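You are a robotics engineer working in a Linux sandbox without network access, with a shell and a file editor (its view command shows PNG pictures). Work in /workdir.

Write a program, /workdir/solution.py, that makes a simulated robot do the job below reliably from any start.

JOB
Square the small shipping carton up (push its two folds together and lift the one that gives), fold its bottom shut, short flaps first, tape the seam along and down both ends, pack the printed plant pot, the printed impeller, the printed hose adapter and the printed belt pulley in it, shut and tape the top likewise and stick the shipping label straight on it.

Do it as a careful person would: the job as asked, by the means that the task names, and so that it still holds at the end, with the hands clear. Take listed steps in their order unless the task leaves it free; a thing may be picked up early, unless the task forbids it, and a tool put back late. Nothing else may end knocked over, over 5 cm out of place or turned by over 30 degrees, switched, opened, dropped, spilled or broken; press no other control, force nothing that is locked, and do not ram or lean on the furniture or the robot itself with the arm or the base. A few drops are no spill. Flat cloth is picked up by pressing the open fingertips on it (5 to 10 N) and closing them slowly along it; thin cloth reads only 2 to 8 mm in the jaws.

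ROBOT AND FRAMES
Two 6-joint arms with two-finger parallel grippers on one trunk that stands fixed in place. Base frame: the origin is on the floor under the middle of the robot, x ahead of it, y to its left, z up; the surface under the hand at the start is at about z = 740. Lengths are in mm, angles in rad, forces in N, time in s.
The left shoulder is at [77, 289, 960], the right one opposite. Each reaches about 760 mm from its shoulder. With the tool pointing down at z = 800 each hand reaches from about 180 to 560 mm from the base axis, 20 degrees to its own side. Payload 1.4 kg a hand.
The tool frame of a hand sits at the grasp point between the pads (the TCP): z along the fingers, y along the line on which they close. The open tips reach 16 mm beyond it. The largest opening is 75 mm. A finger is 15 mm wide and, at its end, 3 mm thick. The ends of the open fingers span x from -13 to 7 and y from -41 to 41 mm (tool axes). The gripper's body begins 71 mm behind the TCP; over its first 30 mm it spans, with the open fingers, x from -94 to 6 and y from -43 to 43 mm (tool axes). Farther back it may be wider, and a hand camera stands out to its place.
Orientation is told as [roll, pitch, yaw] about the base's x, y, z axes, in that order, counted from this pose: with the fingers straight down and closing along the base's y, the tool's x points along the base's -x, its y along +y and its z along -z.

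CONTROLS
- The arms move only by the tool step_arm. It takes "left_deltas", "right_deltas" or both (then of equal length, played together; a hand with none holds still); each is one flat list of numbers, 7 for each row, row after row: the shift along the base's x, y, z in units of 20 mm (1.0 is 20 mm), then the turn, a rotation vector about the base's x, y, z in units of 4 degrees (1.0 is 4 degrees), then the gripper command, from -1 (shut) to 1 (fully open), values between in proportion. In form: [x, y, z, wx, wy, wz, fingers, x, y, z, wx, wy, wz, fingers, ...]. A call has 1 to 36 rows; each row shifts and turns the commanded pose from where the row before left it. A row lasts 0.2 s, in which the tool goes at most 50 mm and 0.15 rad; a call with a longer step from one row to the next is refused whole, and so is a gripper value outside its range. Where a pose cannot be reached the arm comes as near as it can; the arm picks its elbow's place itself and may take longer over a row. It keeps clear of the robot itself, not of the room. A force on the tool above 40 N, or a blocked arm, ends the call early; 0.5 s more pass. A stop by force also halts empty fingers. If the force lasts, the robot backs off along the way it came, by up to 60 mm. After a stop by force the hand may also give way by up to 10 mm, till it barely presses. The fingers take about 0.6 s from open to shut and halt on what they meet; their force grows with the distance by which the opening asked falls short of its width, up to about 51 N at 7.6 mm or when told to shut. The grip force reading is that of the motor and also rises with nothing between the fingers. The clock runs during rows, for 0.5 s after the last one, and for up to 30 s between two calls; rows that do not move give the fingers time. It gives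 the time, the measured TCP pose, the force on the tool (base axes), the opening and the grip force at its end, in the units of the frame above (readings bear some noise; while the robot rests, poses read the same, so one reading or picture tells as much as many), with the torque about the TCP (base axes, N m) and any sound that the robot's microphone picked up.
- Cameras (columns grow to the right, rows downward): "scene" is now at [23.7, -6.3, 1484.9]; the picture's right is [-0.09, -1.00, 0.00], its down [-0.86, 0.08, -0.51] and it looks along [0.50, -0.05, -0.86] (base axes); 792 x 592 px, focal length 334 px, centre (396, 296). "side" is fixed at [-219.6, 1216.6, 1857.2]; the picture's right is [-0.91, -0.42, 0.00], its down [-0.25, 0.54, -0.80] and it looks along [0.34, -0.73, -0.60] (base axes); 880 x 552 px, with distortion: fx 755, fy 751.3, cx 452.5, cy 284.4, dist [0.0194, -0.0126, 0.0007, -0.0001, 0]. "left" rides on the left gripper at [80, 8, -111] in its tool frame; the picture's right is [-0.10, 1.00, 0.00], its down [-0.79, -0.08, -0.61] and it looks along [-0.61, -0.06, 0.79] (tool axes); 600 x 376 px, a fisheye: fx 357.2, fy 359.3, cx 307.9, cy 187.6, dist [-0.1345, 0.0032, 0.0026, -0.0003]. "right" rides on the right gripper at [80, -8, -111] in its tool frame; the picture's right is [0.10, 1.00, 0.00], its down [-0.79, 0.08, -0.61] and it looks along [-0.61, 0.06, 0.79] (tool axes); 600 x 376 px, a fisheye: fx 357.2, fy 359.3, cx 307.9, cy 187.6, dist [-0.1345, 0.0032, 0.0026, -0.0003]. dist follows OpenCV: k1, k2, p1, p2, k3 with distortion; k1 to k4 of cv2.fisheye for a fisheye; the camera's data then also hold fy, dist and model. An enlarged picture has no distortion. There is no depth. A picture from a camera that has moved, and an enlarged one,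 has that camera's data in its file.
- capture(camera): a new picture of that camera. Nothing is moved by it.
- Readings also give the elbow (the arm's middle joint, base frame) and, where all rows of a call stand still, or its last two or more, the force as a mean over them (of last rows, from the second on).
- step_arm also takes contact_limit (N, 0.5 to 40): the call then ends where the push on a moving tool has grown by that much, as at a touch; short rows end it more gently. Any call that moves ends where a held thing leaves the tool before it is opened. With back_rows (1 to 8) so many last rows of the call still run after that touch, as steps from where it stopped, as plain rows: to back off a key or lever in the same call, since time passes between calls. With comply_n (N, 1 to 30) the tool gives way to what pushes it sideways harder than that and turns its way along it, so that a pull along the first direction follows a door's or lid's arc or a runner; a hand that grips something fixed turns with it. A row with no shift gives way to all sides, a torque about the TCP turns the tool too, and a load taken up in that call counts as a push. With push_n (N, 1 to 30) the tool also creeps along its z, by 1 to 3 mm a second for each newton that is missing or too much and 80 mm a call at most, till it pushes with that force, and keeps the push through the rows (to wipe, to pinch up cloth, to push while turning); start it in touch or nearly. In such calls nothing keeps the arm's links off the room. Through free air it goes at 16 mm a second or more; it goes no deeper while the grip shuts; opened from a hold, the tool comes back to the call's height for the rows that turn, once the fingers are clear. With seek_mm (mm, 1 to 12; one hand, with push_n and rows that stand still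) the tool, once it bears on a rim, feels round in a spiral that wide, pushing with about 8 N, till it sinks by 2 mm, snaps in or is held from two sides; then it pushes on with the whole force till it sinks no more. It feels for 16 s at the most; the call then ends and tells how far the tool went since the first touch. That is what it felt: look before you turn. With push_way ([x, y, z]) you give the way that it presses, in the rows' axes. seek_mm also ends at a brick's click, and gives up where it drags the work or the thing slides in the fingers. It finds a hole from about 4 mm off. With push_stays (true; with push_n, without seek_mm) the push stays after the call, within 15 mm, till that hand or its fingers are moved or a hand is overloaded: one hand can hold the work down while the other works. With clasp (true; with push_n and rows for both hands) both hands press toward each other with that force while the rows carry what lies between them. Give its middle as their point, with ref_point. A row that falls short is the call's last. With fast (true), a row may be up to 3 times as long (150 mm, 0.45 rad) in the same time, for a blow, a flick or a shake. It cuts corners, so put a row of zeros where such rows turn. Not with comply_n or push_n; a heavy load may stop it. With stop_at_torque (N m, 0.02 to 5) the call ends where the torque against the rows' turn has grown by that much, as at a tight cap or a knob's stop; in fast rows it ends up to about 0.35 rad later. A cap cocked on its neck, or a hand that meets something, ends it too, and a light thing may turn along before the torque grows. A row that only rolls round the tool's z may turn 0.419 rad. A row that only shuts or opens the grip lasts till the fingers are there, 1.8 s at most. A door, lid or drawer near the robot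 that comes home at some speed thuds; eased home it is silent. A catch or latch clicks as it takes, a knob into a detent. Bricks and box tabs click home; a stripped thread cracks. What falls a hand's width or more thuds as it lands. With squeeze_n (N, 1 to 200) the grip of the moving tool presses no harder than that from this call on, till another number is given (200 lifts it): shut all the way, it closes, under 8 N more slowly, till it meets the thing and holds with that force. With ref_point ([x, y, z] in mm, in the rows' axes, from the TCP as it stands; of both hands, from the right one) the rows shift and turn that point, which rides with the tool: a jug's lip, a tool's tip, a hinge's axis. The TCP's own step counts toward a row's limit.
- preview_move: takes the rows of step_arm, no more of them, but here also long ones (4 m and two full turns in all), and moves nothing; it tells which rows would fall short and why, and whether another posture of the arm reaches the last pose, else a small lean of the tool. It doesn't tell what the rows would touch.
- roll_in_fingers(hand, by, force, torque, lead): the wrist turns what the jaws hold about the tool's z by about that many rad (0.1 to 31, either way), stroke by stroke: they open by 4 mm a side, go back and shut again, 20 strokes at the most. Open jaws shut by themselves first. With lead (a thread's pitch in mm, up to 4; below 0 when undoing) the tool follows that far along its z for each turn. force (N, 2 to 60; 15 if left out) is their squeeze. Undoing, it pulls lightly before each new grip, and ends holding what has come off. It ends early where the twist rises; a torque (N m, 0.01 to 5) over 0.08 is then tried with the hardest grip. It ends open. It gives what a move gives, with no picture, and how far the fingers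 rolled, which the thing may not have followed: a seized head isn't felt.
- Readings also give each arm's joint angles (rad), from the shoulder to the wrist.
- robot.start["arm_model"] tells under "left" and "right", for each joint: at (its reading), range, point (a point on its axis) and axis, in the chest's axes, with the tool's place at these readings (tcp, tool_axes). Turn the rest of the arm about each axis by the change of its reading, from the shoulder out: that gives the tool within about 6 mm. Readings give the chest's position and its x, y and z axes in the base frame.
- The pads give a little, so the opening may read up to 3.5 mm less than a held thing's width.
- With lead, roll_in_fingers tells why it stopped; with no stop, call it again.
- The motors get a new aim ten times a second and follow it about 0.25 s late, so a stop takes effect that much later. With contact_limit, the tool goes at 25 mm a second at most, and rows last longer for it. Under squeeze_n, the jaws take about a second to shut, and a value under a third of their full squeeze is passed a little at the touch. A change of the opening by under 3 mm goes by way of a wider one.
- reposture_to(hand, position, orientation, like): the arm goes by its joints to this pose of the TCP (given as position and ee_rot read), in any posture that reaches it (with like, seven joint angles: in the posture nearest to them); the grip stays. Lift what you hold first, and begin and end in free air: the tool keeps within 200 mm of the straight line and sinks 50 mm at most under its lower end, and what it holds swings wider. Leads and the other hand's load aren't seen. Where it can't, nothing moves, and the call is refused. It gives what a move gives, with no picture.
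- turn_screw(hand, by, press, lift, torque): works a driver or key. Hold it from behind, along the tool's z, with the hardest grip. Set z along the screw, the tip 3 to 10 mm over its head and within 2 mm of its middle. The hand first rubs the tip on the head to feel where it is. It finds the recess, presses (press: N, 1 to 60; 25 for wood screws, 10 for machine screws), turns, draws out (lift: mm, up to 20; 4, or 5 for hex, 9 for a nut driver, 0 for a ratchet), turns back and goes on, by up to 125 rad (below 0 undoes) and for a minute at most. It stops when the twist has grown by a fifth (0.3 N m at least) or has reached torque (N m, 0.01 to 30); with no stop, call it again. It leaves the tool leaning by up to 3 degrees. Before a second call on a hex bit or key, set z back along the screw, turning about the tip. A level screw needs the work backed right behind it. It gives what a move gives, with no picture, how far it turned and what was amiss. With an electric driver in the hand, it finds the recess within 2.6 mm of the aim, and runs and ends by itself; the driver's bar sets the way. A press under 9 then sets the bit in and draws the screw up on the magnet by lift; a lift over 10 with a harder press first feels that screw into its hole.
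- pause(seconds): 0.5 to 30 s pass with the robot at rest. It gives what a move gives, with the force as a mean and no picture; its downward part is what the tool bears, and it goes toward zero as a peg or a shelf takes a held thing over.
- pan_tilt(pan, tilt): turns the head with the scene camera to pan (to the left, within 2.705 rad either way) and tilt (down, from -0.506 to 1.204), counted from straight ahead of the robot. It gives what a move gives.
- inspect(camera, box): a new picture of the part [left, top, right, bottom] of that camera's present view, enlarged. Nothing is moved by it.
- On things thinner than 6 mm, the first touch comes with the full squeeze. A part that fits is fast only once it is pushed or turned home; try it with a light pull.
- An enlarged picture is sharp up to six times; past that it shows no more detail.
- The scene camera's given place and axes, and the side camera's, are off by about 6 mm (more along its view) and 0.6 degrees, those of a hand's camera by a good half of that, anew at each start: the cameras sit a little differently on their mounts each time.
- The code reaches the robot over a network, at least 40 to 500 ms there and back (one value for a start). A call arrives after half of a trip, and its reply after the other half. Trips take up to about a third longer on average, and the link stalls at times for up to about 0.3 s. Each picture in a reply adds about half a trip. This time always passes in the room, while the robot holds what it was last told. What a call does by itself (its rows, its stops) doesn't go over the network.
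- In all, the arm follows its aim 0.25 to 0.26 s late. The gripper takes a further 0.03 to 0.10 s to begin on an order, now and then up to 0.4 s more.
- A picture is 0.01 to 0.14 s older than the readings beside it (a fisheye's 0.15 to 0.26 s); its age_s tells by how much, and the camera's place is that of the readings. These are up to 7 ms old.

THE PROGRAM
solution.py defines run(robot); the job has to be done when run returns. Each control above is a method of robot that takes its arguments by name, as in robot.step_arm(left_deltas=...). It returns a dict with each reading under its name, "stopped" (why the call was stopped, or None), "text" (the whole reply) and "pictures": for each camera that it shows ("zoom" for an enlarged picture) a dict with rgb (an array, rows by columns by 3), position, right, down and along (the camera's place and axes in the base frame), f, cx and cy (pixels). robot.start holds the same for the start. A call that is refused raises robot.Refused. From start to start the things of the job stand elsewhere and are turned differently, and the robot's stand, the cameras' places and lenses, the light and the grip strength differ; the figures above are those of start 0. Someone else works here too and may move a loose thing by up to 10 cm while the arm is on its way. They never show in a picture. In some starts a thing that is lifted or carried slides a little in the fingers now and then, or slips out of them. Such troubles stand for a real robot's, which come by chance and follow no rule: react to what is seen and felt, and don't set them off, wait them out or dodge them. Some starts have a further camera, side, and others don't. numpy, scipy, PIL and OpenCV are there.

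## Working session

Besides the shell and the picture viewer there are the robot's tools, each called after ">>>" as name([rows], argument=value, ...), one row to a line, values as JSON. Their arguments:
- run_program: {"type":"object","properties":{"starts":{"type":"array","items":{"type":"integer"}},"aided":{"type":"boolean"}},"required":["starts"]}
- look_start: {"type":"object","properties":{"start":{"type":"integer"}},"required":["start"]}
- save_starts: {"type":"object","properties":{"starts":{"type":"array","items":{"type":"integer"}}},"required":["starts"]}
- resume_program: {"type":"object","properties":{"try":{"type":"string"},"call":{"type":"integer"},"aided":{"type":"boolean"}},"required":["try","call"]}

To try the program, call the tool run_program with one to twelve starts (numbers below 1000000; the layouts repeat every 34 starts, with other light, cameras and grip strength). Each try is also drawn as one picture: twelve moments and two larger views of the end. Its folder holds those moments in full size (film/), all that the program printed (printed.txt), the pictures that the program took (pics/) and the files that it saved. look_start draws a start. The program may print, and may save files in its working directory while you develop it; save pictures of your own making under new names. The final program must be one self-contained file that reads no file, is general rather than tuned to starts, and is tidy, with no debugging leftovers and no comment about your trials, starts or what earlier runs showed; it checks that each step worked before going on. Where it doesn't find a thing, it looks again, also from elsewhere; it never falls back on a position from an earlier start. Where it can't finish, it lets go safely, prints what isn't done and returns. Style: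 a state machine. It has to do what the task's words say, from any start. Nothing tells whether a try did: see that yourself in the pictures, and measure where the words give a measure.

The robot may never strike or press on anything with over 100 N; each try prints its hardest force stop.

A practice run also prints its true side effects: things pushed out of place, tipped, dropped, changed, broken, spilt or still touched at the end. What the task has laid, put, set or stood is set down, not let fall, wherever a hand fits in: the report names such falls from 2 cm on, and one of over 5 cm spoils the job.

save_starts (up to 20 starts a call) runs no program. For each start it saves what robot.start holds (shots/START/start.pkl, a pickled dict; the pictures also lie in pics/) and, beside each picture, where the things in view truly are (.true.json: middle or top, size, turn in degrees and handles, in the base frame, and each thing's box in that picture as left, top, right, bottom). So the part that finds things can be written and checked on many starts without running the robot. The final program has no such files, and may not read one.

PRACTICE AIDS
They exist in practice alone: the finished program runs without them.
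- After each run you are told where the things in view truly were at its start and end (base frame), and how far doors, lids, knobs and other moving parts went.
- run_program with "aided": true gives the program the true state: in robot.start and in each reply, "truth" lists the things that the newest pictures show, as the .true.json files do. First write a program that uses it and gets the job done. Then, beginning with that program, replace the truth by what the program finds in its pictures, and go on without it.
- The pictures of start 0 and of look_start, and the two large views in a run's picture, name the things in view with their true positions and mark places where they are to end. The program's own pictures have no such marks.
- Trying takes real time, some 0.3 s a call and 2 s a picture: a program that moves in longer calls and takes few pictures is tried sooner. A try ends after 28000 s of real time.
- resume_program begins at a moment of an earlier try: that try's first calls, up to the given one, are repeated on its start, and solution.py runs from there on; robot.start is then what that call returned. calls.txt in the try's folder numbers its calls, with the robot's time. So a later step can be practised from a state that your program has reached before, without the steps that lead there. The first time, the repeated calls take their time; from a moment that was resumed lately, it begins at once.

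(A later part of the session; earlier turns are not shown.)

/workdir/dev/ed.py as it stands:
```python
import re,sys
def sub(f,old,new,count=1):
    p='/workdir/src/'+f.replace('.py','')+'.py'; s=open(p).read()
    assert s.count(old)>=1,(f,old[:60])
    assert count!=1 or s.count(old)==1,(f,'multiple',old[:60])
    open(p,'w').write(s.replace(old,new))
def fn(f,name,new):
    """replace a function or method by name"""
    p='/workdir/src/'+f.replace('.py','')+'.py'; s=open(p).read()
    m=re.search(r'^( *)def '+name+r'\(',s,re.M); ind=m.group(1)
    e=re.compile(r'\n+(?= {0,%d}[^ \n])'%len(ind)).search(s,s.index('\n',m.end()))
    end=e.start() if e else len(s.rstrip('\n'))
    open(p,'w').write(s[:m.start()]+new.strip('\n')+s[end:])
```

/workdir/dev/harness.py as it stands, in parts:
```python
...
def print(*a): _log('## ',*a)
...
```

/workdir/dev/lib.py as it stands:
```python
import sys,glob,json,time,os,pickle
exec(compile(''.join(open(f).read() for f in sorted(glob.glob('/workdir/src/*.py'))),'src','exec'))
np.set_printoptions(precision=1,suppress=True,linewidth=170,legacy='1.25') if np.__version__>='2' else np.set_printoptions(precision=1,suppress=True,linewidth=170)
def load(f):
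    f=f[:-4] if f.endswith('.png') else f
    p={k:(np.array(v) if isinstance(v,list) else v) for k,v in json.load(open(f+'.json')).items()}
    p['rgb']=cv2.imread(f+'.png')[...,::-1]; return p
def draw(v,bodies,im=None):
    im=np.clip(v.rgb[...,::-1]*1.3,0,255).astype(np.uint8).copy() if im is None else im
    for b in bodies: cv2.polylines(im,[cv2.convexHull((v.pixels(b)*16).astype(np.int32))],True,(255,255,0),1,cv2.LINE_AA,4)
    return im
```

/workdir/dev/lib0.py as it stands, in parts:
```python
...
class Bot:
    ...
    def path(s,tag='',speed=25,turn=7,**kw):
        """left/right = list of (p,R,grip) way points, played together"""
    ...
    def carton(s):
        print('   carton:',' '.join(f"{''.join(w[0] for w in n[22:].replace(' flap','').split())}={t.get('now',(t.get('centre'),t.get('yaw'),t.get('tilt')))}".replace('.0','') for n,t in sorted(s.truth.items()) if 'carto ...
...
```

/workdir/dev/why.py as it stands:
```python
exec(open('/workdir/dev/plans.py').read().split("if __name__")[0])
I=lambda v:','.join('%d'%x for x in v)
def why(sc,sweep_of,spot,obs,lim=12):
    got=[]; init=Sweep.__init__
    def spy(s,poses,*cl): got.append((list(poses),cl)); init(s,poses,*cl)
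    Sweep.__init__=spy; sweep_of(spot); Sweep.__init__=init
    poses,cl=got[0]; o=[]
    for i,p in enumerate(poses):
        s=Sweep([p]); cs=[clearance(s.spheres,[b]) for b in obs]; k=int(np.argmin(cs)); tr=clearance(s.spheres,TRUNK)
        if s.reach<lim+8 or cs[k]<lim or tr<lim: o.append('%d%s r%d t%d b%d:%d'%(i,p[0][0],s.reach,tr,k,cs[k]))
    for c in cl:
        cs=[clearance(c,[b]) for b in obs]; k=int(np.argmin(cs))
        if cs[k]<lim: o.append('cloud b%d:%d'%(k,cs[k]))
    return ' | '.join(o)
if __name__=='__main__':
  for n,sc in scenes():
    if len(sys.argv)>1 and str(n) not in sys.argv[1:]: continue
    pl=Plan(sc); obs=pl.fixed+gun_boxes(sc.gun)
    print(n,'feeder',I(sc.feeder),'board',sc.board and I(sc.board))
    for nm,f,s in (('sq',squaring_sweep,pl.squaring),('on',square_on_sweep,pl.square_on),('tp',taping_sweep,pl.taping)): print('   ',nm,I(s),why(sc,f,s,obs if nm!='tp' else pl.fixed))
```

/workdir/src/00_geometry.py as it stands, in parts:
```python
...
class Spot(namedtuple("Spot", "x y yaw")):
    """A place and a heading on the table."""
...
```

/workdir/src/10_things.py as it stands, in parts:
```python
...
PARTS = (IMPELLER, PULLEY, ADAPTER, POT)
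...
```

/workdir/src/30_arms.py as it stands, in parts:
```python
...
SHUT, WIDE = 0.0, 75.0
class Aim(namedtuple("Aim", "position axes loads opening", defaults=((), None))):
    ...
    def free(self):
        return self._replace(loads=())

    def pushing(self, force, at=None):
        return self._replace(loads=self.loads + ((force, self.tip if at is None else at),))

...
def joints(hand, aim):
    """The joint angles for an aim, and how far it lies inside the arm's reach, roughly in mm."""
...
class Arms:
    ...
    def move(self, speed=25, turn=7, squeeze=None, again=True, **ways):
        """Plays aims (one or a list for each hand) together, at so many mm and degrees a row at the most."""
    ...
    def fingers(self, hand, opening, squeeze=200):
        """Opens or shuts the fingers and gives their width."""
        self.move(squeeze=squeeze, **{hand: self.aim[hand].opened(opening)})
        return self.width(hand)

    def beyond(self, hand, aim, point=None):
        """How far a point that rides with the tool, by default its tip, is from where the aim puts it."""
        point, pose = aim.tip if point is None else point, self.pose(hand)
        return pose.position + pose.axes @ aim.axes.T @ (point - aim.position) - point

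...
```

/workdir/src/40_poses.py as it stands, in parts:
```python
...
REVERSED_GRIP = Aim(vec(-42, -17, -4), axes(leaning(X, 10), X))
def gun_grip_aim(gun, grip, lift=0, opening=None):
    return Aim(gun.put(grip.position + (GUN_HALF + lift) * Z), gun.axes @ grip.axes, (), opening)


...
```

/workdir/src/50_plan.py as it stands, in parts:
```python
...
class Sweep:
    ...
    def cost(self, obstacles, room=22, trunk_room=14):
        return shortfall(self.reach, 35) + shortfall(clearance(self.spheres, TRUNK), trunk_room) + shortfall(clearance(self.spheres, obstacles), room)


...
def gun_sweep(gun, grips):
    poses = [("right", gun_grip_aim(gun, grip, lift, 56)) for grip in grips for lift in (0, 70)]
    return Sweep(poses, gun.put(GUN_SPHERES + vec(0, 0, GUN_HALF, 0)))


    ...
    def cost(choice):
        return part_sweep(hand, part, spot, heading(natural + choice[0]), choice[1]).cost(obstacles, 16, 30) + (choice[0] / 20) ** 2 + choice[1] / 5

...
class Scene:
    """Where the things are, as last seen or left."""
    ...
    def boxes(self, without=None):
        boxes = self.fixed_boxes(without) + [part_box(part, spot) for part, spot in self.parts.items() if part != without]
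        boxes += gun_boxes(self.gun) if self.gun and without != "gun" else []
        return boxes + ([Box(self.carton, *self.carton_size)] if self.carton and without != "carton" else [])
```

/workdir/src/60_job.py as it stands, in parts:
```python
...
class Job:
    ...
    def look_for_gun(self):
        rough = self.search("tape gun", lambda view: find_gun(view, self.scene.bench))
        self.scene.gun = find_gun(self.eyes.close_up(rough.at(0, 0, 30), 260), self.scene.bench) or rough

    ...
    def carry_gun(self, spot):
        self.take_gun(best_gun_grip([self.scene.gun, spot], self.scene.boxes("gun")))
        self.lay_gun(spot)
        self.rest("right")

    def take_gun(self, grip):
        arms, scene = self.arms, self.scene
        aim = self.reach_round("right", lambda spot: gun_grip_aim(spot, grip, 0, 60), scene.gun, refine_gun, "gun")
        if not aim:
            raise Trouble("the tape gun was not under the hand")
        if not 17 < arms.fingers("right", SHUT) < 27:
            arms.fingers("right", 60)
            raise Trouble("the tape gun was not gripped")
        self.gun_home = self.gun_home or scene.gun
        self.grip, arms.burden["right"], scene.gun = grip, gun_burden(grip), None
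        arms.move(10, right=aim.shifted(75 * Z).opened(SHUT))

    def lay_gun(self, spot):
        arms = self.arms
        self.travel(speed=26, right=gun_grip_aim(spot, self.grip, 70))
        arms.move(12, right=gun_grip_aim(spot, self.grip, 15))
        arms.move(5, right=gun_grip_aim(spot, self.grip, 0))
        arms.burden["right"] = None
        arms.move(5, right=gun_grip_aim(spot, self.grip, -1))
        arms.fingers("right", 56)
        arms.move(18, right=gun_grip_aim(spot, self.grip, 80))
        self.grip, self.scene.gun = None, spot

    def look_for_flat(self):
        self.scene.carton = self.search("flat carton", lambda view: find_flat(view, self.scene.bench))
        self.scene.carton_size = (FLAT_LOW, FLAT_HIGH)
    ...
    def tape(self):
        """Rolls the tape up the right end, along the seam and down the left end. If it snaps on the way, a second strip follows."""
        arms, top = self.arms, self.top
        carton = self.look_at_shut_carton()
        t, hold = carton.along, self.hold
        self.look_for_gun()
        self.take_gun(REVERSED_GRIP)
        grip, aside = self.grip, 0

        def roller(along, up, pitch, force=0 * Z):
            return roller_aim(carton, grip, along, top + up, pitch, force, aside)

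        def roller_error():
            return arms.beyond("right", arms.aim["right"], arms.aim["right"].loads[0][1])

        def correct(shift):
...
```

```bash
cd /workdir && for d in runs/10[0-9]_start* runs/11[0-9]_start*; do [ -f $d/log.txt ] && grep -h "lay_gun" $d/log.txt | awk -v d=$(basename $d) '{ for(i=1;i<=NF;i++) if($i ~ /^e-?[0-9]+,/) e=$i; s=s" "e; n++; if(n%6==0){print d, $1, s; s=""} }'; done 2>/dev/null | cut -c1-150 | head -70; sed -n 125,136p src/40_poses.py; grep -n "GUN_" src/10_things.py
```

```text
101_start14 #219  e3,0,4 e3,0,7 e6,-3,16 e7,-3,13 e3,0,5 e-2,0,-5
101_start14 #267  e2,-2,6 e4,-3,7 e4,-2,13 e5,-1,12 e3,-1,8 e-3,-2,-6
101_start14 #304  e2,0,5 e4,0,7 e6,-1,13 e6,0,12 e1,0,4 e-2,0,-5
101_start14 #342  e2,-1,4 e4,-2,7 e7,-6,19 e8,-6,15 e4,-1,7 e-1,0,-5
104_start14 #224  e1,-1,5 e3,-1,7 e4,-2,11 e5,-1,10 e0,-1,2 e-2,1,-5
105_start14 #217  e-2,-2,4 e-1,-3,6 e1,-6,15 e2,-5,13 e-3,-1,1 e-5,-1,-6
106_start14 #240  e3,0,5 e3,0,7 e5,-2,13 e6,-3,11 e2,-1,4 e-1,0,-5
107_start14 #221  e2,0,5 e2,-1,8 e6,-5,19 e7,-5,16 e7,-1,13 e-2,0,-6
109_start0 #55  e-3,-1,6 e-2,-2,12 e-2,-7,18 e-5,-4,4 e-2,0,4 e-3,0,-3
109_start0 #196  e-8,-3,10 e-6,-2,11 e-6,-2,9 e-5,0,6 e-6,-1,5 e-6,0,-1
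109_start10 #81  e13,3,16 e36,7,43 e36,6,46 e31,-1,31 e14,-3,14 e-1,3,-6
109_start11 #56  e1,1,5 e2,0,6 e2,0,7 e0,3,2 e0,3,2 e-1,2,-4
109_start11 #192  e3,-6,6 e5,-6,7 e6,-6,8 e6,-5,5 e5,-5,4 e4,-4,-5
109_start15 #103  e1,-1,7 e3,-2,8 e3,-1,8 e3,0,6 e3,0,5 e-2,-1,-5
109_start15 #242  e2,1,8 e4,1,10 e3,0,12 e5,1,11 e3,1,9 e-2,1,-4
109_start15 #307  e3,0,12 e3,-2,13 e4,-2,15 e5,-1,14 e6,0,14 e-1,1,-2
109_start15 #359  e2,-2,7 e4,-3,14 e6,-5,27 e6,-2,26 e-2,-1,4 e-2,-1,-5
109_start15 #395  e2,-1,4 e2,0,6 e4,-4,17 e4,-1,16 e4,-3,10 e-3,-3,-5
109_start16 #103  e1,-1,0 e4,-2,3 e4,-3,3 e3,-1,4 e2,-2,3 e-2,-1,-2
109_start16 #241  e1,-7,4 e2,-7,5 e3,-7,5 e2,-6,5 e0,-6,3 e-3,-6,-1
109_start16 #304  e3,-5,5 e3,-6,5 e2,-6,6 e2,-5,6 e1,-5,4 e0,-6,1
109_start16 #375  e2,-9,5 e3,-10,6 e4,-9,7 e3,-9,7 e3,-9,6 e0,-9,1
109_start16 #437  e-1,-8,4 e1,-8,6 e3,-9,7 e2,-8,7 e1,-8,4 e-3,-7,0
109_start16 #479  e5,1,6 e6,0,7 e11,-1,12 e11,-1,11 e6,-1,7 e-3,1,-5
109_start17 #104  e0,-2,7 e1,-1,7 e1,-2,7 e-2,-1,4 e-2,-1,5 e-3,0,-5
109_start17 #248  e-1,-3,9 e0,-3,10 e0,-3,10 e0,-1,10 e0,-1,10 e-2,-1,-2
109_start2 #89  e-1,-1,3 e1,-2,3 e6,-11,4 e4,-10,2 e-1,-2,1 e-1,-1,-1
109_start2 #228  e1,-1,7 e0,-1,7 e1,-1,7 e0,0,6 e1,0,5 e0,0,5
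109_start3 #82  e0,1,7 e1,0,5 e3,0,6 e0,4,0 e0,3,0 e0,0,-6
109_start3 #224  e-1,-3,7 e0,-4,7 e0,-4,7 e-1,-3,4 e-1,-2,4 e-4,-4,-6
109_start3 #362  e3,1,8 e7,0,10 e13,-1,16 e14,-1,14 e3,0,5 e-1,1,-7
109_start4 #104  e-1,-1,0 e-1,-1,3 e2,-5,4 e1,-6,2 e-1,-5,2 e-3,-1,-2
109_start4 #242  e1,0,4 e1,-2,5 e2,-2,5 e1,1,4 e1,0,4 e0,1,-1
109_start8 #81  e-1,1,5 e2,-1,6 e3,-1,7 e0,3,2 e1,3,2 e-2,2,-4
109_start8 #219  e1,1,5 e3,-1,6 e3,0,7 e4,0,6 e4,1,7 e-1,2,-5
111_start0 #488  e-1,-2,5 e1,-3,9 e0,-2,7 e1,-1,6 e0,-1,4 e0,-2,-5
111_start0 #549  e-3,-4,9 e-2,-5,8 e-1,-4,8 e-2,-2,2 e-1,-2,2 e1,-1,-3
111_start0 #577  e1,-5,4 e4,-4,6 e4,-5,6 e-6,-3,0 e0,-3,-1 e0,-3,-4
114_start16 #241  e-2,-6,3 e2,-6,4 e1,-5,5 e1,-5,5 e1,-5,4 e-3,-5,0
114_start16 #312  e1,0,4 e2,0,3 e4,-1,5 e5,0,4 e4,0,4 e-1,-1,-1
114_start16 #396  e3,1,2 e2,-1,2 e4,0,4 e4,0,4 e4,0,3 e-2,0,-2
114_start16 #463  e4,0,4 e2,-1,3 e3,-1,4 e3,0,4 e3,-1,4 e-1,-1,-1
115_start16 #244  e1,-4,0 e1,-3,-1 e4,-4,4 e4,-4,4 e4,-3,5 e-4,-3,-5
116_start15 #244  e1,-3,6 e3,-3,9 e3,-3,13 e4,-2,12 e4,-1,11 e-2,-1,-3
117_start16 #244  e-2,-4,7 e-1,-5,6 e-2,-4,6 e-4,-4,5 e-3,-4,5 e-7,-4,1


# A grip on the tape gun's handle: the tool's pose in the gun's frame. The gun is fetched by a plain one and
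# works by the reversed one, with the hand's camera towards the roll.
PLAIN_GRIPS = {tilt: Aim(vec(-80, -17, -4), axes(leaning(X, tilt), -X)) for tilt in (0, 12, 24, 36)}
REVERSED_GRIP = Aim(vec(-42, -17, -4), axes(leaning(X, 10), X))


def gun_grip_aim(gun, grip, lift=0, opening=None):
    return Aim(gun.put(grip.position + (GUN_HALF + lift) * Z), gun.axes @ grip.axes, (), opening)


54:GUN_HALF = 29.0
55:GUN_ROLL = drum(33, 11, 51, -23, 26)
56:GUN_HANDLE = corners((-149, -26, -16), (-25, -8, 13))
57:GUN_ROLLER = drum(140, -49, 11, -24, 24)
60:GUN_TAPE = np.vstack([drum(142, -51, 12, -23, 24), drum(66, 20, 8, -23, 24)])
61:GUN_SPHERES = np.vstack([beads((-138, -17, 0), (-30, -17, 0), 18, 6), np.c_[ring(33, 11, 0, 24, 6), np.full(6, 34)],
```

```bash
cd /workdir && cat dev/plans.py | head -30; cat dev/harness.py
```

```text
exec(open('/workdir/dev/lib.py').read())
src=open('/workdir/dev/tp.py').read(); exec(src[src.index('def scene_of'):src.index('def sketch')])
if not os.path.exists('dev/scenes.pkl'):
    D={}
    for f in sorted(glob.glob('runs/*/01_scene.png'))+sorted(glob.glob('runs/*/scene.pkl')):
        d=os.path.dirname(f); n=int(d.split('start')[1])%34
        if n in D and not f.endswith('pkl'): continue
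        try:
            sc=scene_of(d); D[n]={**{k:getattr(sc,k) and tuple(getattr(sc,k)) for k in ('bench','board','feeder','gun','carton')},'parts':{p.name:tuple(v) for p,v in sc.parts.items()}}
        except Exception as e: print(d,repr(e)[:60])
    pickle.dump(D,open('dev/scenes.pkl','wb'))
def scenes():
    for n,D in sorted(pickle.load(open('dev/scenes.pkl','rb')).items()):
        sc=Scene()
        for k in ('bench','board','feeder','gun','carton'): setattr(sc,k,Spot(*D[k]) if D[k] else None)
        sc.parts={p:Spot(*D['parts'][p.name]) for p in PARTS if p.name in D['parts']}; yield n,sc
if __name__=='__main__':
  for n,sc in scenes():
    pl=Plan(sc); c=pl.square_on
    print(n,'e%d'%sc.bench.x,np.array(c),np.array(pl.taping),[[int(joints(p.hand,slot_aim(p,c,a,0,h))[1]) for a,h in ((s.entry,200),(s.entry,120),(s.entry,75),(s.along,0))] for p,s in SLOTS.items()])


# ---- development harness
import pickle as _pk, sys as _sys, glob as _glob, traceback as _tb, os as _os, json as _json
np.set_printoptions(precision=1,suppress=True,linewidth=170)
def _log(*a):
    with open('log.txt','a') as f: f.write(' '.join(map(str,a))+'\n')
_I=lambda v:','.join('%d'%round(float(x)) for x in v)
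class _Rec:
    def __init__(s,robot): s._r=robot; s.Refused=robot.Refused; s.start=robot.start; s.n=0; s.truth={}; s.fresh={}
    def __getattr__(s,name):
        def f(**kw):
            s.n+=1; rep=getattr(s._r,name)(**kw)
            if rep.get('pictures'): s.fresh={t['name']:t for t in rep.get('truth',[])}; s.truth.update(s.fresh)
            for l in rep['text'].split('\n'):
                if l.startswith('heard') or 'out of reach' in l or 'stopped in' in l: _log('   !',l[:180])
            return rep
        return f
def _caller():
    f=_sys._getframe(2)
    while f and not isinstance(f.f_locals.get('self'),Job) or f.f_code.co_name in ('travel','rest','feel','press','m'): f=f.f_back
    return '%s:%d'%(f.f_code.co_name[:10],f.f_lineno-_L0)
_L0=Job.run.__code__.co_firstlineno-int(_JOBLINE)
_move=Arms.move
def _lmove(s,*a,**k):
    try: _move(s,*a,**k)
    finally:
        o='#%d %ds %s %s'%(s.robot.n,s.reading['time_s'],_caller(),_sys._getframe(1).f_code.co_name[:3])
        for h in HANDS:
            if h in k:
                pt=s.aim[h].loads[0][1] if s.burden[h] and s.burden[h].weight>2 and s.aim[h].loads else None
                o+=' |%s %s e%s F%s w%.1f'%(h[0],_I(s.pose(h).tip),_I(s.beyond(h,s.aim[h],pt)),_I(s.reading[h+'_wrist_force']),s.width(h))
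        _log(o)
Arms.move=_lmove
def _tc(R):
    T=R.fresh; N='small shipping carton'; o=''
    if N in T: o='C %s y%s t%s '%(_I(T[N]['centre']),T[N].get('yaw'),T[N].get('tilt'))
    if N+' inside' in T: o+='in %s '%_I(T[N+' inside']['top'])
    return o+' '.join('%s=%d'%(''.join(w[0] for w in n[22:].replace(' flap','').split()),t['now']) for n,t in sorted(T.items()) if n.startswith(N) and 'now' in t)
def _wrap(name,show):
    g=globals()[name]
    def f(*a,**k):
        r=g(*a,**k); _log('   >',name,'#%d'%_R.n,show(r,a)); return r
    globals()[name]=f
_T=lambda n:(lambda t:t and _I(t['centre'])+' y%s t%s'%(t.get('yaw'),t.get('tilt')))(_R.fresh.get(n))
_wrap('fit_carton',lambda r,a:'%s %s q%.2f | %s'%(_I(r[0]),r[1],r[2],_tc(_R)))
_wrap('find_flat',lambda r,a:'%s | %s'%(r and _I(r),_T('small shipping carton')))
_wrap('find_gun',lambda r,a:'%s | %s'%(r and _I(r),_T(next((k for k in _R.fresh if 'gun' in k),''))))
_wrap('find_label',lambda r,a:'%s | %s'%(r and _I(r),_T('shipping label')))
_wrap('refine_gun',lambda r,a:'%s from %s | %s'%(r and _I(r),_I(a[1]),_T(next((k for k in _R.fresh if 'gun' in k),''))))
_wrap('refine_part',lambda r,a:'%s %s from %s | %s'%(a[1].name,r and _I(r),_I(a[2]),_T('printed '+a[1].name)))
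_cv=Job.carton_view
def _lcv(s,*a):
    v=_cv(s,*a)
    if _sys._getframe(1).f_code.co_name not in ('look_at_carton','check_carton','stand_up','turn_over','look_at_lying_carton'): _log('   > view #%d'%_R.n,_tc(_R))
    return v
Job.carton_view=_lcv
class _Pk(_pk.Pickler):
    def persistent_id(s,o):
        if o is _R: return 'robot'
        if isinstance(o,Part): return 'part:'+o.name
        if isinstance(o,type) and globals().get(o.__name__) is o and o is not Rotation: return 'class:'+o.__name__
class _Un(_pk.Unpickler):
    def persistent_load(s,k): return _R if k=='robot' else globals()[k[6:]] if k[0]=='c' else next(p for p in PARTS if p.name==k[5:])
def _key(r): return [round(float(x),1) for x in [r['time_s'],*r['left_position'],*r['right_position']]]
_MOST=3
def run(robot):
    global _R
    _R=_Rec(robot); job=None
    try:
        if robot.start['time_s']>1:
            best=min(((abs(vec(_json.load(open(f)))-_key(robot.start))@vec(.2,1,1,1,1,1,1),-_os.path.getmtime(f),f) for f in _glob.glob('/workdir/runs/*/snap_*.json')))
            f=best[2][:-4]+'pkl'; job,_R.n=_Un(open(f,'rb')).load(); _log('resumed',f,round(best[0],1),job.state); job.arms.reading=robot.start
            globals()["job"]=job; exec(_PATCH,globals())
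        else: job=Job(_R)
        step=Job.step
        def lstep(s):
            _log('== %s call %d'%(s.state,_R.n)); name='snap_%03d_%s'%(_R.n,s.state)
            s.arms.reading={k:v for k,v in s.arms.reading.items() if k!='pictures'}
            if s.eyes.camera: s.eyes.camera.rgb=None
            _Pk(open(name+'.pkl','wb')).dump((s,_R.n)); _json.dump(_key(s.arms.reading),open(name+'.json','w'))
            if s.state==_STOP or s.visits['recover',s.top]>=_MOST: raise SystemExit
            step(s)
            if s.state=='make_room' and name.endswith('survey'):
                p,sc=s.plan,s.scene; _log('plan',*map(_I,(p.squaring,p.square_on,p.taping,p.parking)),'bench',_I(sc.bench),'board',sc.board and _I(sc.board),'mount',s.eyes.mount)
                _pk.dump({**{k:getattr(sc,k) and tuple(getattr(sc,k)) for k in ('bench','board','feeder','gun','carton')},'parts':{p.name:tuple(v) for p,v in sc.parts.items()}},open('scene.pkl','wb'))
        Job.step=lstep; job.run(); _log('== end',job.state)
    except SystemExit: _log('== stopped')
    except Exception: _log('== EXC',_tb.format_exc()[-700:])
_wrap('refine_grip',lambda r,a:'lean %s roller %s'%(turn_between(a[2].axes,r.axes),a[1].axes@(r.axes.T@(ROLLER-r.position)-a[2].axes.T@(ROLLER-a[2].position))))
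_wrap('refine_label',lambda r,a:'%s from %s | %s %s'%(r and np.array(r),np.array(a[2]),_T('shipping label'),_tc(_R)))
_sd=Job.set_down
def _lsd(s,*a):
    r=_sd(s,*a); s.eyes.robot.capture(camera='scene'); _log('   > parts',[(n[8:12],_I(t['centre']),t.get('tilt')) for n,t in _R.fresh.items() if n.startswith('printed')],_tc(_R)[:50]); return r
Job.set_down=_lsd
def _stepwise(job,every=2,cam='side'):
    move=Arms.move
    def m(*a,**k):
        L=[v for v in k.values() if isinstance(v,list)]
        n=len(L[0]) if L else 1
        if _sys._getframe(1).f_code.co_name in ('travel','touch'): return move(*a,**k)
        for i in range(0,n,every):
            move(*a,**{h:(v[i:i+every] if isinstance(v,list) else v) for h,v in k.items()})
            p=_R.capture(camera=cam)['pictures'][cam]; _log('   > step #%d'%_R.n,_tc(_R))
    Arms.move=m
_wrap('find_posture',lambda r,a:r[1])
def print(*a): _log('## ',*a)
_rs=Arms.resync
def _lrs(s,h):
    e=s.beyond(h,s.aim[h]); _rs(s,h); _log('   > resync',h,_I(e),'->',_I(s.beyond(h,s.aim[h])),s.reading['text'][:60].replace('\n',' '))
Arms.resync=_lrs
_wrap('taped_share',lambda r,a:'%.2f'%r)
def _zooms(job,point,half,first,last):
    move=Arms.move
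    def m(*a,**k):
        move(*a,**k)
        if _R.n>last: raise SystemExit
        if _R.n>=first:
            v=job.eyes.close_up(point,half); cv2.imwrite('z_%03d.png'%_R.n,v.rgb[...,::-1].astype(np.uint8))
            for c in _CAMS: cv2.imwrite('z_%03d_%s.png'%(_R.n,c),np.asarray(_R.capture(camera=c)['pictures'][c]['rgb'])[...,::-1])
            _log('   > zoom #%d'%_R.n,_tc(_R)[:40],_T('red tape gun'))
    Arms.move=m
_CAMS=[]
```

```bash
cd /workdir && cat > dev/plans.py <<'E'
exec(open('/workdir/dev/lib.py').read())
def scenes():
    for n,D in sorted(pickle.load(open('dev/scenes.pkl','rb')).items()):
        sc=Scene()
        for k in ('bench','board','feeder','gun','carton'): setattr(sc,k,Spot(*D[k]) if D[k] else None)
        sc.parts={p:Spot(*D['parts'][p.name]) for p in PARTS if p.name in D['parts']}; yield n,sc
if __name__=='__main__': pass
E
time python3 dev/why2.py pk
python3 - <<'E'
exec(open('/workdir/dev/lib.py').read())
for s in (Spot(596,-360,52),Spot(620,-368,44)):
    print([int(joints('right',gun_grip_aim(s,REVERSED_GRIP,l,56))[1]) for l in (0,70)], joints('right',gun_grip_aim(s,REVERSED_GRIP,70,56))[0])
E
```

```text
0 pk 473,-507,-130 r33 t55 f17 w17 home109
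1 pk 248,-384,-92 r63 t21 f29 w28 home86
2 pk 281,-384,-93 r90 t54 f28 w30 home79
3 pk 563,-417,45 r29 t58 f16 w18 home156
5 pk 506,-474,38 r37 t63 f28 w25 home214
6 pk 326,-450,-130 r34 t75 f24 w34 home45
7 pk 260,-564,-130 r122 t76 f81 w-4 home342
8 pk 473,-507,-130 r33 t55 f15 w18 home119
9 pk 452,-507,-130 r37 t59 f17 w12 home80
10 pk 620,-405,-70 r24 t53 f7 w6 home131
11 pk 452,-495,-130 r32 t59 f13 w22 home101
12 pk 596,-360,-63 r16 t60 f7 w7 home81
13 pk 497,-519,-115 r34 t56 f26 w20 home181
14 pk 518,-450,-107 r39 t57 f26 w22 home155
15 pk 350,-372,-78 r84 t80 f28 w19 home80
16 pk 530,-417,-107 r33 t55 f14 w24 home100
17 pk 338,-384,-85 r102 t80 f22 w17 home85
18 pk 281,-360,-85 r80 t43 f32 w25 home72
19 pk 326,-372,-77 r83 t72 f24 w32 home109
20 pk 473,-507,-130 r33 t55 f19 w18 home125
21 pk 530,-450,45 r28 t55 f17 w19 home95
22 pk 383,-384,-85 r72 t77 f24 w16 home131
23 pk 587,-303,60 r31 t54 f26 w12 home62
24 pk 338,-372,-77 r81 t80 f31 w27 home150
25 pk 281,-483,-92 r40 t58 f26 w34 home132
26 pk 599,-426,-78 r28 t54 f40 w17 home147
27 pk 530,-405,-107 r33 t55 f23 w22 home84
28 pk 383,-495,-130 r45 t69 f29 w32 home111
29 pk 485,-450,-115 r44 t60 f28 w22 home137
30 pk 338,-384,-85 r102 t80 f27 w17 home91
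31 pk 587,-291,60 r32 t55 f27 w14 home71
32 pk 416,-384,-77 r66 t76 f25 w12 home122
33 pk 326,-393,-70 r34 t60 f17 w11 home116
[28, 24] [-0.3  1.1  0.9  1.2  1.4  1.9]
[-1, -1] [-0.3  1.1  0.7  1.2  1.4  2.1]
real	0m47.268s
user	1m26.753s
sys	0m0.197s
```

```bash
cd /workdir && cat > /tmp/e.py <<'E'
import sys; sys.path.insert(0,'/workdir/dev')
from ed import *
sub('60_job','''        arms.move(5, right=gun_grip_aim(spot, self.grip, -1))
        arms.fingers("right", 56)
''','''        arms.move(5, right=gun_grip_aim(spot, self.grip, -1))
        if arms.beyond("right", arms.aim["right"])[2] > 15:         # the gun has sagged in the fingers, and swings level in a light grip
            arms.fingers("right", SHUT, 10)
            arms.move(5, right=arms.aim["right"].pushing(-2 * Z))
            arms.move(5, right=arms.aim["right"].free())
        arms.fingers("right", 56)
''')
sub('60_job','''        t, hold = carton.along, self.hold
        self.look_for_gun()
        self.take_gun(REVERSED_GRIP)
''','''        t, hold = carton.along, self.hold
        self.take_up_gun()
''')
sub('60_job','''    def take_gun(self, grip):
''','''    def take_up_gun(self):
        """Takes the gun the way in which it works, after laying it afresh where it has strayed too far for that."""
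        self.look_for_gun()
        found, planned = (gun_sweep(spot, [REVERSED_GRIP]).cost(self.scene.boxes("gun")) for spot in (self.scene.gun, self.plan.parking))
        if found > planned + 600:
            self.carry_gun(self.plan.parking)
            self.look_for_gun()
        self.take_gun(REVERSED_GRIP)

    def take_gun(self, grip):
''')
E
python3 /tmp/e.py && ./mk none
```

```text
11:42:28
```

>>> run_program(starts=[10,2,3,4,8,11,14,15,16,17,22,5], aided=true)

```text
start 10: the program ran to its end; ended at 1172 s after 606 calls; force stops 0; side effects: none; picture: runs/118_start10/film.png
truly, at the start (base frame, mm): small shipping carton middle [450.0, -9.0, 742.0], turned -58.0 degrees; printed plant pot middle [410.0, 309.0, 764.0], turned 88.0 degrees; small shipping carton inside top [412.0, -32.0, 818.0], turned -58.0 degrees; printed impeller middle [358.0, 207.0, 753.0], turned 123.0 degrees; printed hose adapter middle [365.0, -257.0, 759.0], turned 107.0 degrees; printed belt pulley middle [350.0, -423.0, 751.0], turned 85.0 degrees; shipping label middle [613.0, 323.0, 815.0], turned -10.0 degrees; cooling duct middle [405.0, 532.0, 750.0], turned -90.0 degrees; small shipping carton front bottom flap middle [375.0, -56.0, 742.0], turned to 0.0 degrees (shut 90.0, open 0.0); small shipping carton left bottom flap middle [360.0, -24.0, 748.0], turned to 0.0 degrees (shut 90.0, open 0.0); steel thumb nut middle [400.0, 650.0, 749.0], turned -90.0 degrees; silicone heater cover middle [490.0, 520.0, 751.0], turned -90.0 degrees; small shipping carton back bottom flap middle [454.0, -183.0, 751.0], turned to 0.0 degrees (shut 90.0, open 0.0); small shipping carton left wall middle [432.0, 21.0, 748.0], turned to 2.0 degrees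 (shut 90.0, open 0.0); clogged nozzle middle [570.0, 534.0, 764.0], turned -90.0 degrees; new nozzle middle [570.0, 486.0, 764.0], turned -90.0 degrees
truly, at the end (base frame, mm): small shipping carton middle [508.0, -35.0, 792.0], turned -48.0 degrees; printed plant pot middle [441.0, -116.0, 767.0], turned 38.0 degrees; small shipping carton inside top [451.0, -86.0, 748.0], turned -48.0 degrees; printed impeller middle [507.0, -126.0, 760.0], turned 39.0 degrees; printed hose adapter middle [448.0, -55.0, 765.0], turned -114.0 degrees; printed belt pulley middle [392.0, -56.0, 758.0], turned -76.0 degrees; shipping label middle [437.0, -96.0, 846.0], turned -141.0 degrees; small shipping carton back top flap middle [426.0, -117.0, 843.0], turned to 90.4 degrees (shut 90.0, open 0.0)
truly, parts that move: small shipping carton front bottom flap turns from 90 (shut) to 0 (open) degrees: 0 at the start, -0.1 to 90.5 on the way, 90 at the end; small shipping carton left bottom flap turns from 90 (shut) to 0 (open) degrees: 0 at the start, 0 to 161.1 on the way, 89.7 at the end; small shipping carton back bottom flap turns from 90 (shut) to 0 (open) degrees: 0 at the start, -3.5 to 90.5 on the way, 90 at the end; small shipping carton left wall turns from 90 (shut) to 0 (open) degrees: 2 at the start, 2 to 135 on the way, 87.5 at the end; small shipping carton left top flap turns from 90 (shut) to 0 (open) degrees: 0 at the start, -16.5 to 156.1 on the way, 94.7 at the end; small shipping carton front top flap turns from 90 (shut) to 0 (open) degrees: 0 at the start, -26.1 to 90.4 on the way, 90.3 at the end; small shipping carton back wall turns from 90 (shut) to 0 (open) degrees: 178 at the start, 45 to 178 on the way, 92.5 at the end; small shipping carton back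 top flap turns from 90 (shut) to 0 (open) degrees: 0 at the start, -27.7 to 90.5 on the way, 90.4 at the end

start 2: the program ran to its end; ended at 679 s after 345 calls; force stops 0; side effects: none; picture: runs/118_start2/film.png
truly, at the start (base frame, mm): small shipping carton middle [454.0, 68.0, 742.0], turned -83.0 degrees; printed plant pot middle [372.0, 417.0, 764.0], turned 140.0 degrees; small shipping carton inside top [410.0, 63.0, 818.0], turned -83.0 degrees; printed impeller middle [326.0, 281.0, 753.0], turned 72.0 degrees; printed hose adapter middle [308.0, -216.0, 759.0], turned -133.0 degrees; printed belt pulley middle [347.0, -343.0, 751.0], turned 57.0 degrees; shipping label middle [501.0, 313.0, 815.0], turned -60.0 degrees; label feeder middle [524.0, 326.0, 777.0], turned -60.0 degrees; small shipping carton back bottom flap middle [384.0, -91.0, 751.0], turned to 0.0 degrees (shut 90.0, open 0.0); small shipping carton left bottom flap middle [366.0, 93.0, 748.0], turned to 0.0 degrees (shut 90.0, open 0.0); small shipping carton left wall middle [450.0, 103.0, 748.0], turned to 2.0 degrees (shut 90.0, open 0.0); small shipping carton front bottom flap middle [366.0, 57.0, 742.0], turned to 0.0 degrees (shut 90.0, open 0.0); small shipping carton right bottom flap middle [391.0, -126.0, 744.0], turned to -0.0 degrees (shut 90.0, open 0.0); small shipping carton left top flap middle [534.0, 113.0, 748.0], turned to 0.0 degrees (shut 90.0, open 0.0); small shipping carton back wall middle [472.0, -81.0, 751.0], turned to 178.0 degrees (shut 90.0, open 0.0); new nozzle middle [520.0, 486.0, 764.0], turned -90.0 degrees
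truly, at the end (base frame, mm): small shipping carton middle [494.0, -25.0, 792.0], turned -90.0 degrees; printed plant pot middle [372.0, 417.0, 764.0], turned 140.0 degrees; small shipping carton inside top [418.0, -25.0, 748.0], turned -90.0 degrees; printed impeller middle [434.0, -109.0, 761.0], turned 9.0 degrees; printed hose adapter middle [516.0, -444.0, 759.0], turned -169.0 degrees; printed belt pulley middle [370.0, -415.0, 751.0], turned 15.0 degrees; shipping label middle [501.0, 313.0, 815.0], turned -60.0 degrees; small shipping carton right top flap middle [418.0, -143.0, 877.0], turned to -5.7 degrees (shut 90.0, open 0.0); small shipping carton left top flap middle [417.0, 89.0, 877.0], turned to -6.4 degrees (shut 90.0, open 0.0); small shipping carton back top flap middle [334.0, -29.0, 881.0], turned to -9.7 degrees (shut 90.0, open 0.0)
truly, parts that move: small shipping carton back bottom flap turns from 90 (shut) to 0 (open) degrees: 0 at the start, -1.9 to 90.8 on the way, 90.4 at the end; small shipping carton left bottom flap turns from 90 (shut) to 0 (open) degrees: 0 at the start, 0 to 158.4 on the way, 93.1 at the end; small shipping carton left wall turns from 90 (shut) to 0 (open) degrees: 2 at the start, 2 to 89.9 on the way, 88.8 at the end; small shipping carton front bottom flap turns from 90 (shut) to 0 (open) degrees: 0 at the start, -0.1 to 90.7 on the way, 90.4 at the end; small shipping carton right bottom flap turns from 90 (shut) to 0 (open) degrees: -0 at the start, -0 to 166.5 on the way, 91.5 at the end; small shipping carton left top flap turns from 90 (shut) to 0 (open) degrees: 0 at the start, -17.9 to 0.4 on the way, -6.4 at the end; small shipping carton back wall turns from 90 (shut) to 0 (open) degrees: 178 at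 the start, 45 to 178 on the way, 91.2 at the end; small shipping carton right wall turns from 90 (shut) to 0 (open) degrees: 2 at the start, 2 to 135 on the way, 88.8 at the end

start 3: the program ran to its end; ended at 1204 s after 604 calls; force stops 0; side effects: none; picture: runs/118_start3/film.png
truly, at the start (base frame, mm): small shipping carton middle [519.0, 15.0, 742.0], turned -102.0 degrees; printed plant pot middle [420.0, 312.0, 764.0], turned 91.0 degrees; small shipping carton inside top [476.0, 24.0, 818.0], turned -102.0 degrees; printed impeller middle [529.0, 199.0, 753.0], turned 3.0 degrees; printed hose adapter middle [406.0, -279.0, 759.0], turned 134.0 degrees; printed belt pulley middle [431.0, -377.0, 751.0], turned -23.0 degrees; shipping label middle [636.0, 269.0, 815.0], turned -54.0 degrees; steel thumb nut middle [450.0, 600.0, 749.0], turned -90.0 degrees; small shipping carton back bottom flap middle [402.0, -114.0, 751.0], turned to 0.0 degrees (shut 90.0, open 0.0); cooling duct middle [455.0, 482.0, 750.0], turned -90.0 degrees; small shipping carton right bottom flap middle [399.0, -149.0, 744.0], turned to -0.0 degrees (shut 90.0, open 0.0); small shipping carton back wall middle [489.0, -132.0, 751.0], turned to 178.0 degrees (shut 90.0, open 0.0); small shipping carton front bottom flap middle [432.0, 33.0, 742.0], turned to 0.0 degrees (shut 90.0, open 0.0); silicone heater cover middle [540.0, 470.0, 751.0], turned -90.0 degrees; small shipping carton left bottom flap middle [443.0, 67.0, 748.0], turned to 0.0 degrees (shut 90.0, open 0.0); small shipping carton back top flap middle [576.0, -150.0, 751.0], turned to 0.0 degrees (shut 90.0, open 0.0)
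truly, at the end (base frame, mm): small shipping carton middle [534.0, 6.0, 792.0], turned -36.0 degrees; printed plant pot middle [487.0, -83.0, 769.0], turned 50.0 degrees; small shipping carton inside top [488.0, -56.0, 748.0], turned -36.0 degrees; printed impeller middle [557.0, -84.0, 760.0], turned -79.0 degrees; printed hose adapter middle [477.0, -21.0, 765.0], turned -137.0 degrees; printed belt pulley middle [420.0, -31.0, 758.0], turned 133.0 degrees; shipping label middle [643.0, 273.0, 815.0], turned -52.0 degrees; small shipping carton back top flap middle [463.0, -85.0, 843.0], turned to 90.4 degrees (shut 90.0, open 0.0)
truly, parts that move: small shipping carton back bottom flap turns from 90 (shut) to 0 (open) degrees: 0 at the start, -1.5 to 90.6 on the way, 90 at the end; small shipping carton right bottom flap turns from 90 (shut) to 0 (open) degrees: -0 at the start, -0 to 172 on the way, 89.7 at the end; small shipping carton back wall turns from 90 (shut) to 0 (open) degrees: 178 at the start, 45 to 178 on the way, 88.8 at the end; small shipping carton front bottom flap turns from 90 (shut) to 0 (open) degrees: 0 at the start, -0.1 to 90.9 on the way, 90 at the end; small shipping carton left bottom flap turns from 90 (shut) to 0 (open) degrees: 0 at the start, 0 to 158.7 on the way, 89.7 at the end; small shipping carton back top flap turns from 90 (shut) to 0 (open) degrees: 0 at the start, -28.1 to 90.6 on the way, 90.4 at the end; small shipping carton left wall turns from 90 (shut) to 0 (open) degrees: 2 at the start, 2 to 135 on the way, 91.2 at the end; small shipping carton left top flap turns from 90 (shut) to 0 (open) degrees: 0 at the start, -23 to 156.1 on the way, 94.9 at the end

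start 4: the program ran to its end; ended at 1108 s after 586 calls; force stops 0; side effects: none; picture: runs/118_start4/film.png
truly, at the start (base frame, mm): printed plant pot middle [419.0, 220.0, 764.0], turned -177.0 degrees; small shipping carton inside top [445.0, 47.0, 818.0], turned -114.0 degrees; printed impeller middle [504.0, 391.0, 753.0], turned -45.0 degrees; printed hose adapter middle [356.0, -278.0, 759.0], turned -85.0 degrees; printed belt pulley middle [362.0, -364.0, 751.0], turned 75.0 degrees; shipping label middle [663.0, 262.0, 815.0], turned -16.0 degrees; small shipping carton back bottom flap middle [344.0, -73.0, 751.0], turned to 0.0 degrees (shut 90.0, open 0.0); small shipping carton back wall middle [426.0, -109.0, 751.0], turned to 178.0 degrees (shut 90.0, open 0.0); small shipping carton left bottom flap middle [422.0, 95.0, 748.0], turned to 0.0 degrees (shut 90.0, open 0.0); small shipping carton front bottom flap middle [404.0, 64.0, 742.0], turned to 0.0 degrees (shut 90.0, open 0.0); small shipping carton right top flap middle [490.0, -175.0, 744.0], turned to -0.0 degrees (shut 90.0, open 0.0); small shipping carton back top flap middle [507.0, -144.0, 751.0], turned to 0.0 degrees (shut 90.0, open 0.0); small shipping carton left wall middle [500.0, 61.0, 748.0], turned to 2.0 degrees (shut 90.0, open 0.0); small shipping carton left top flap middle [577.0, 27.0, 748.0], turned to 0.0 degrees (shut 90.0, open 0.0); small shipping carton front top flap middle [567.0, -7.0, 742.0], turned to 0.0 degrees (shut 90.0, open 0.0); cooling duct middle [405.0, 482.0, 750.0], turned -90.0 degrees
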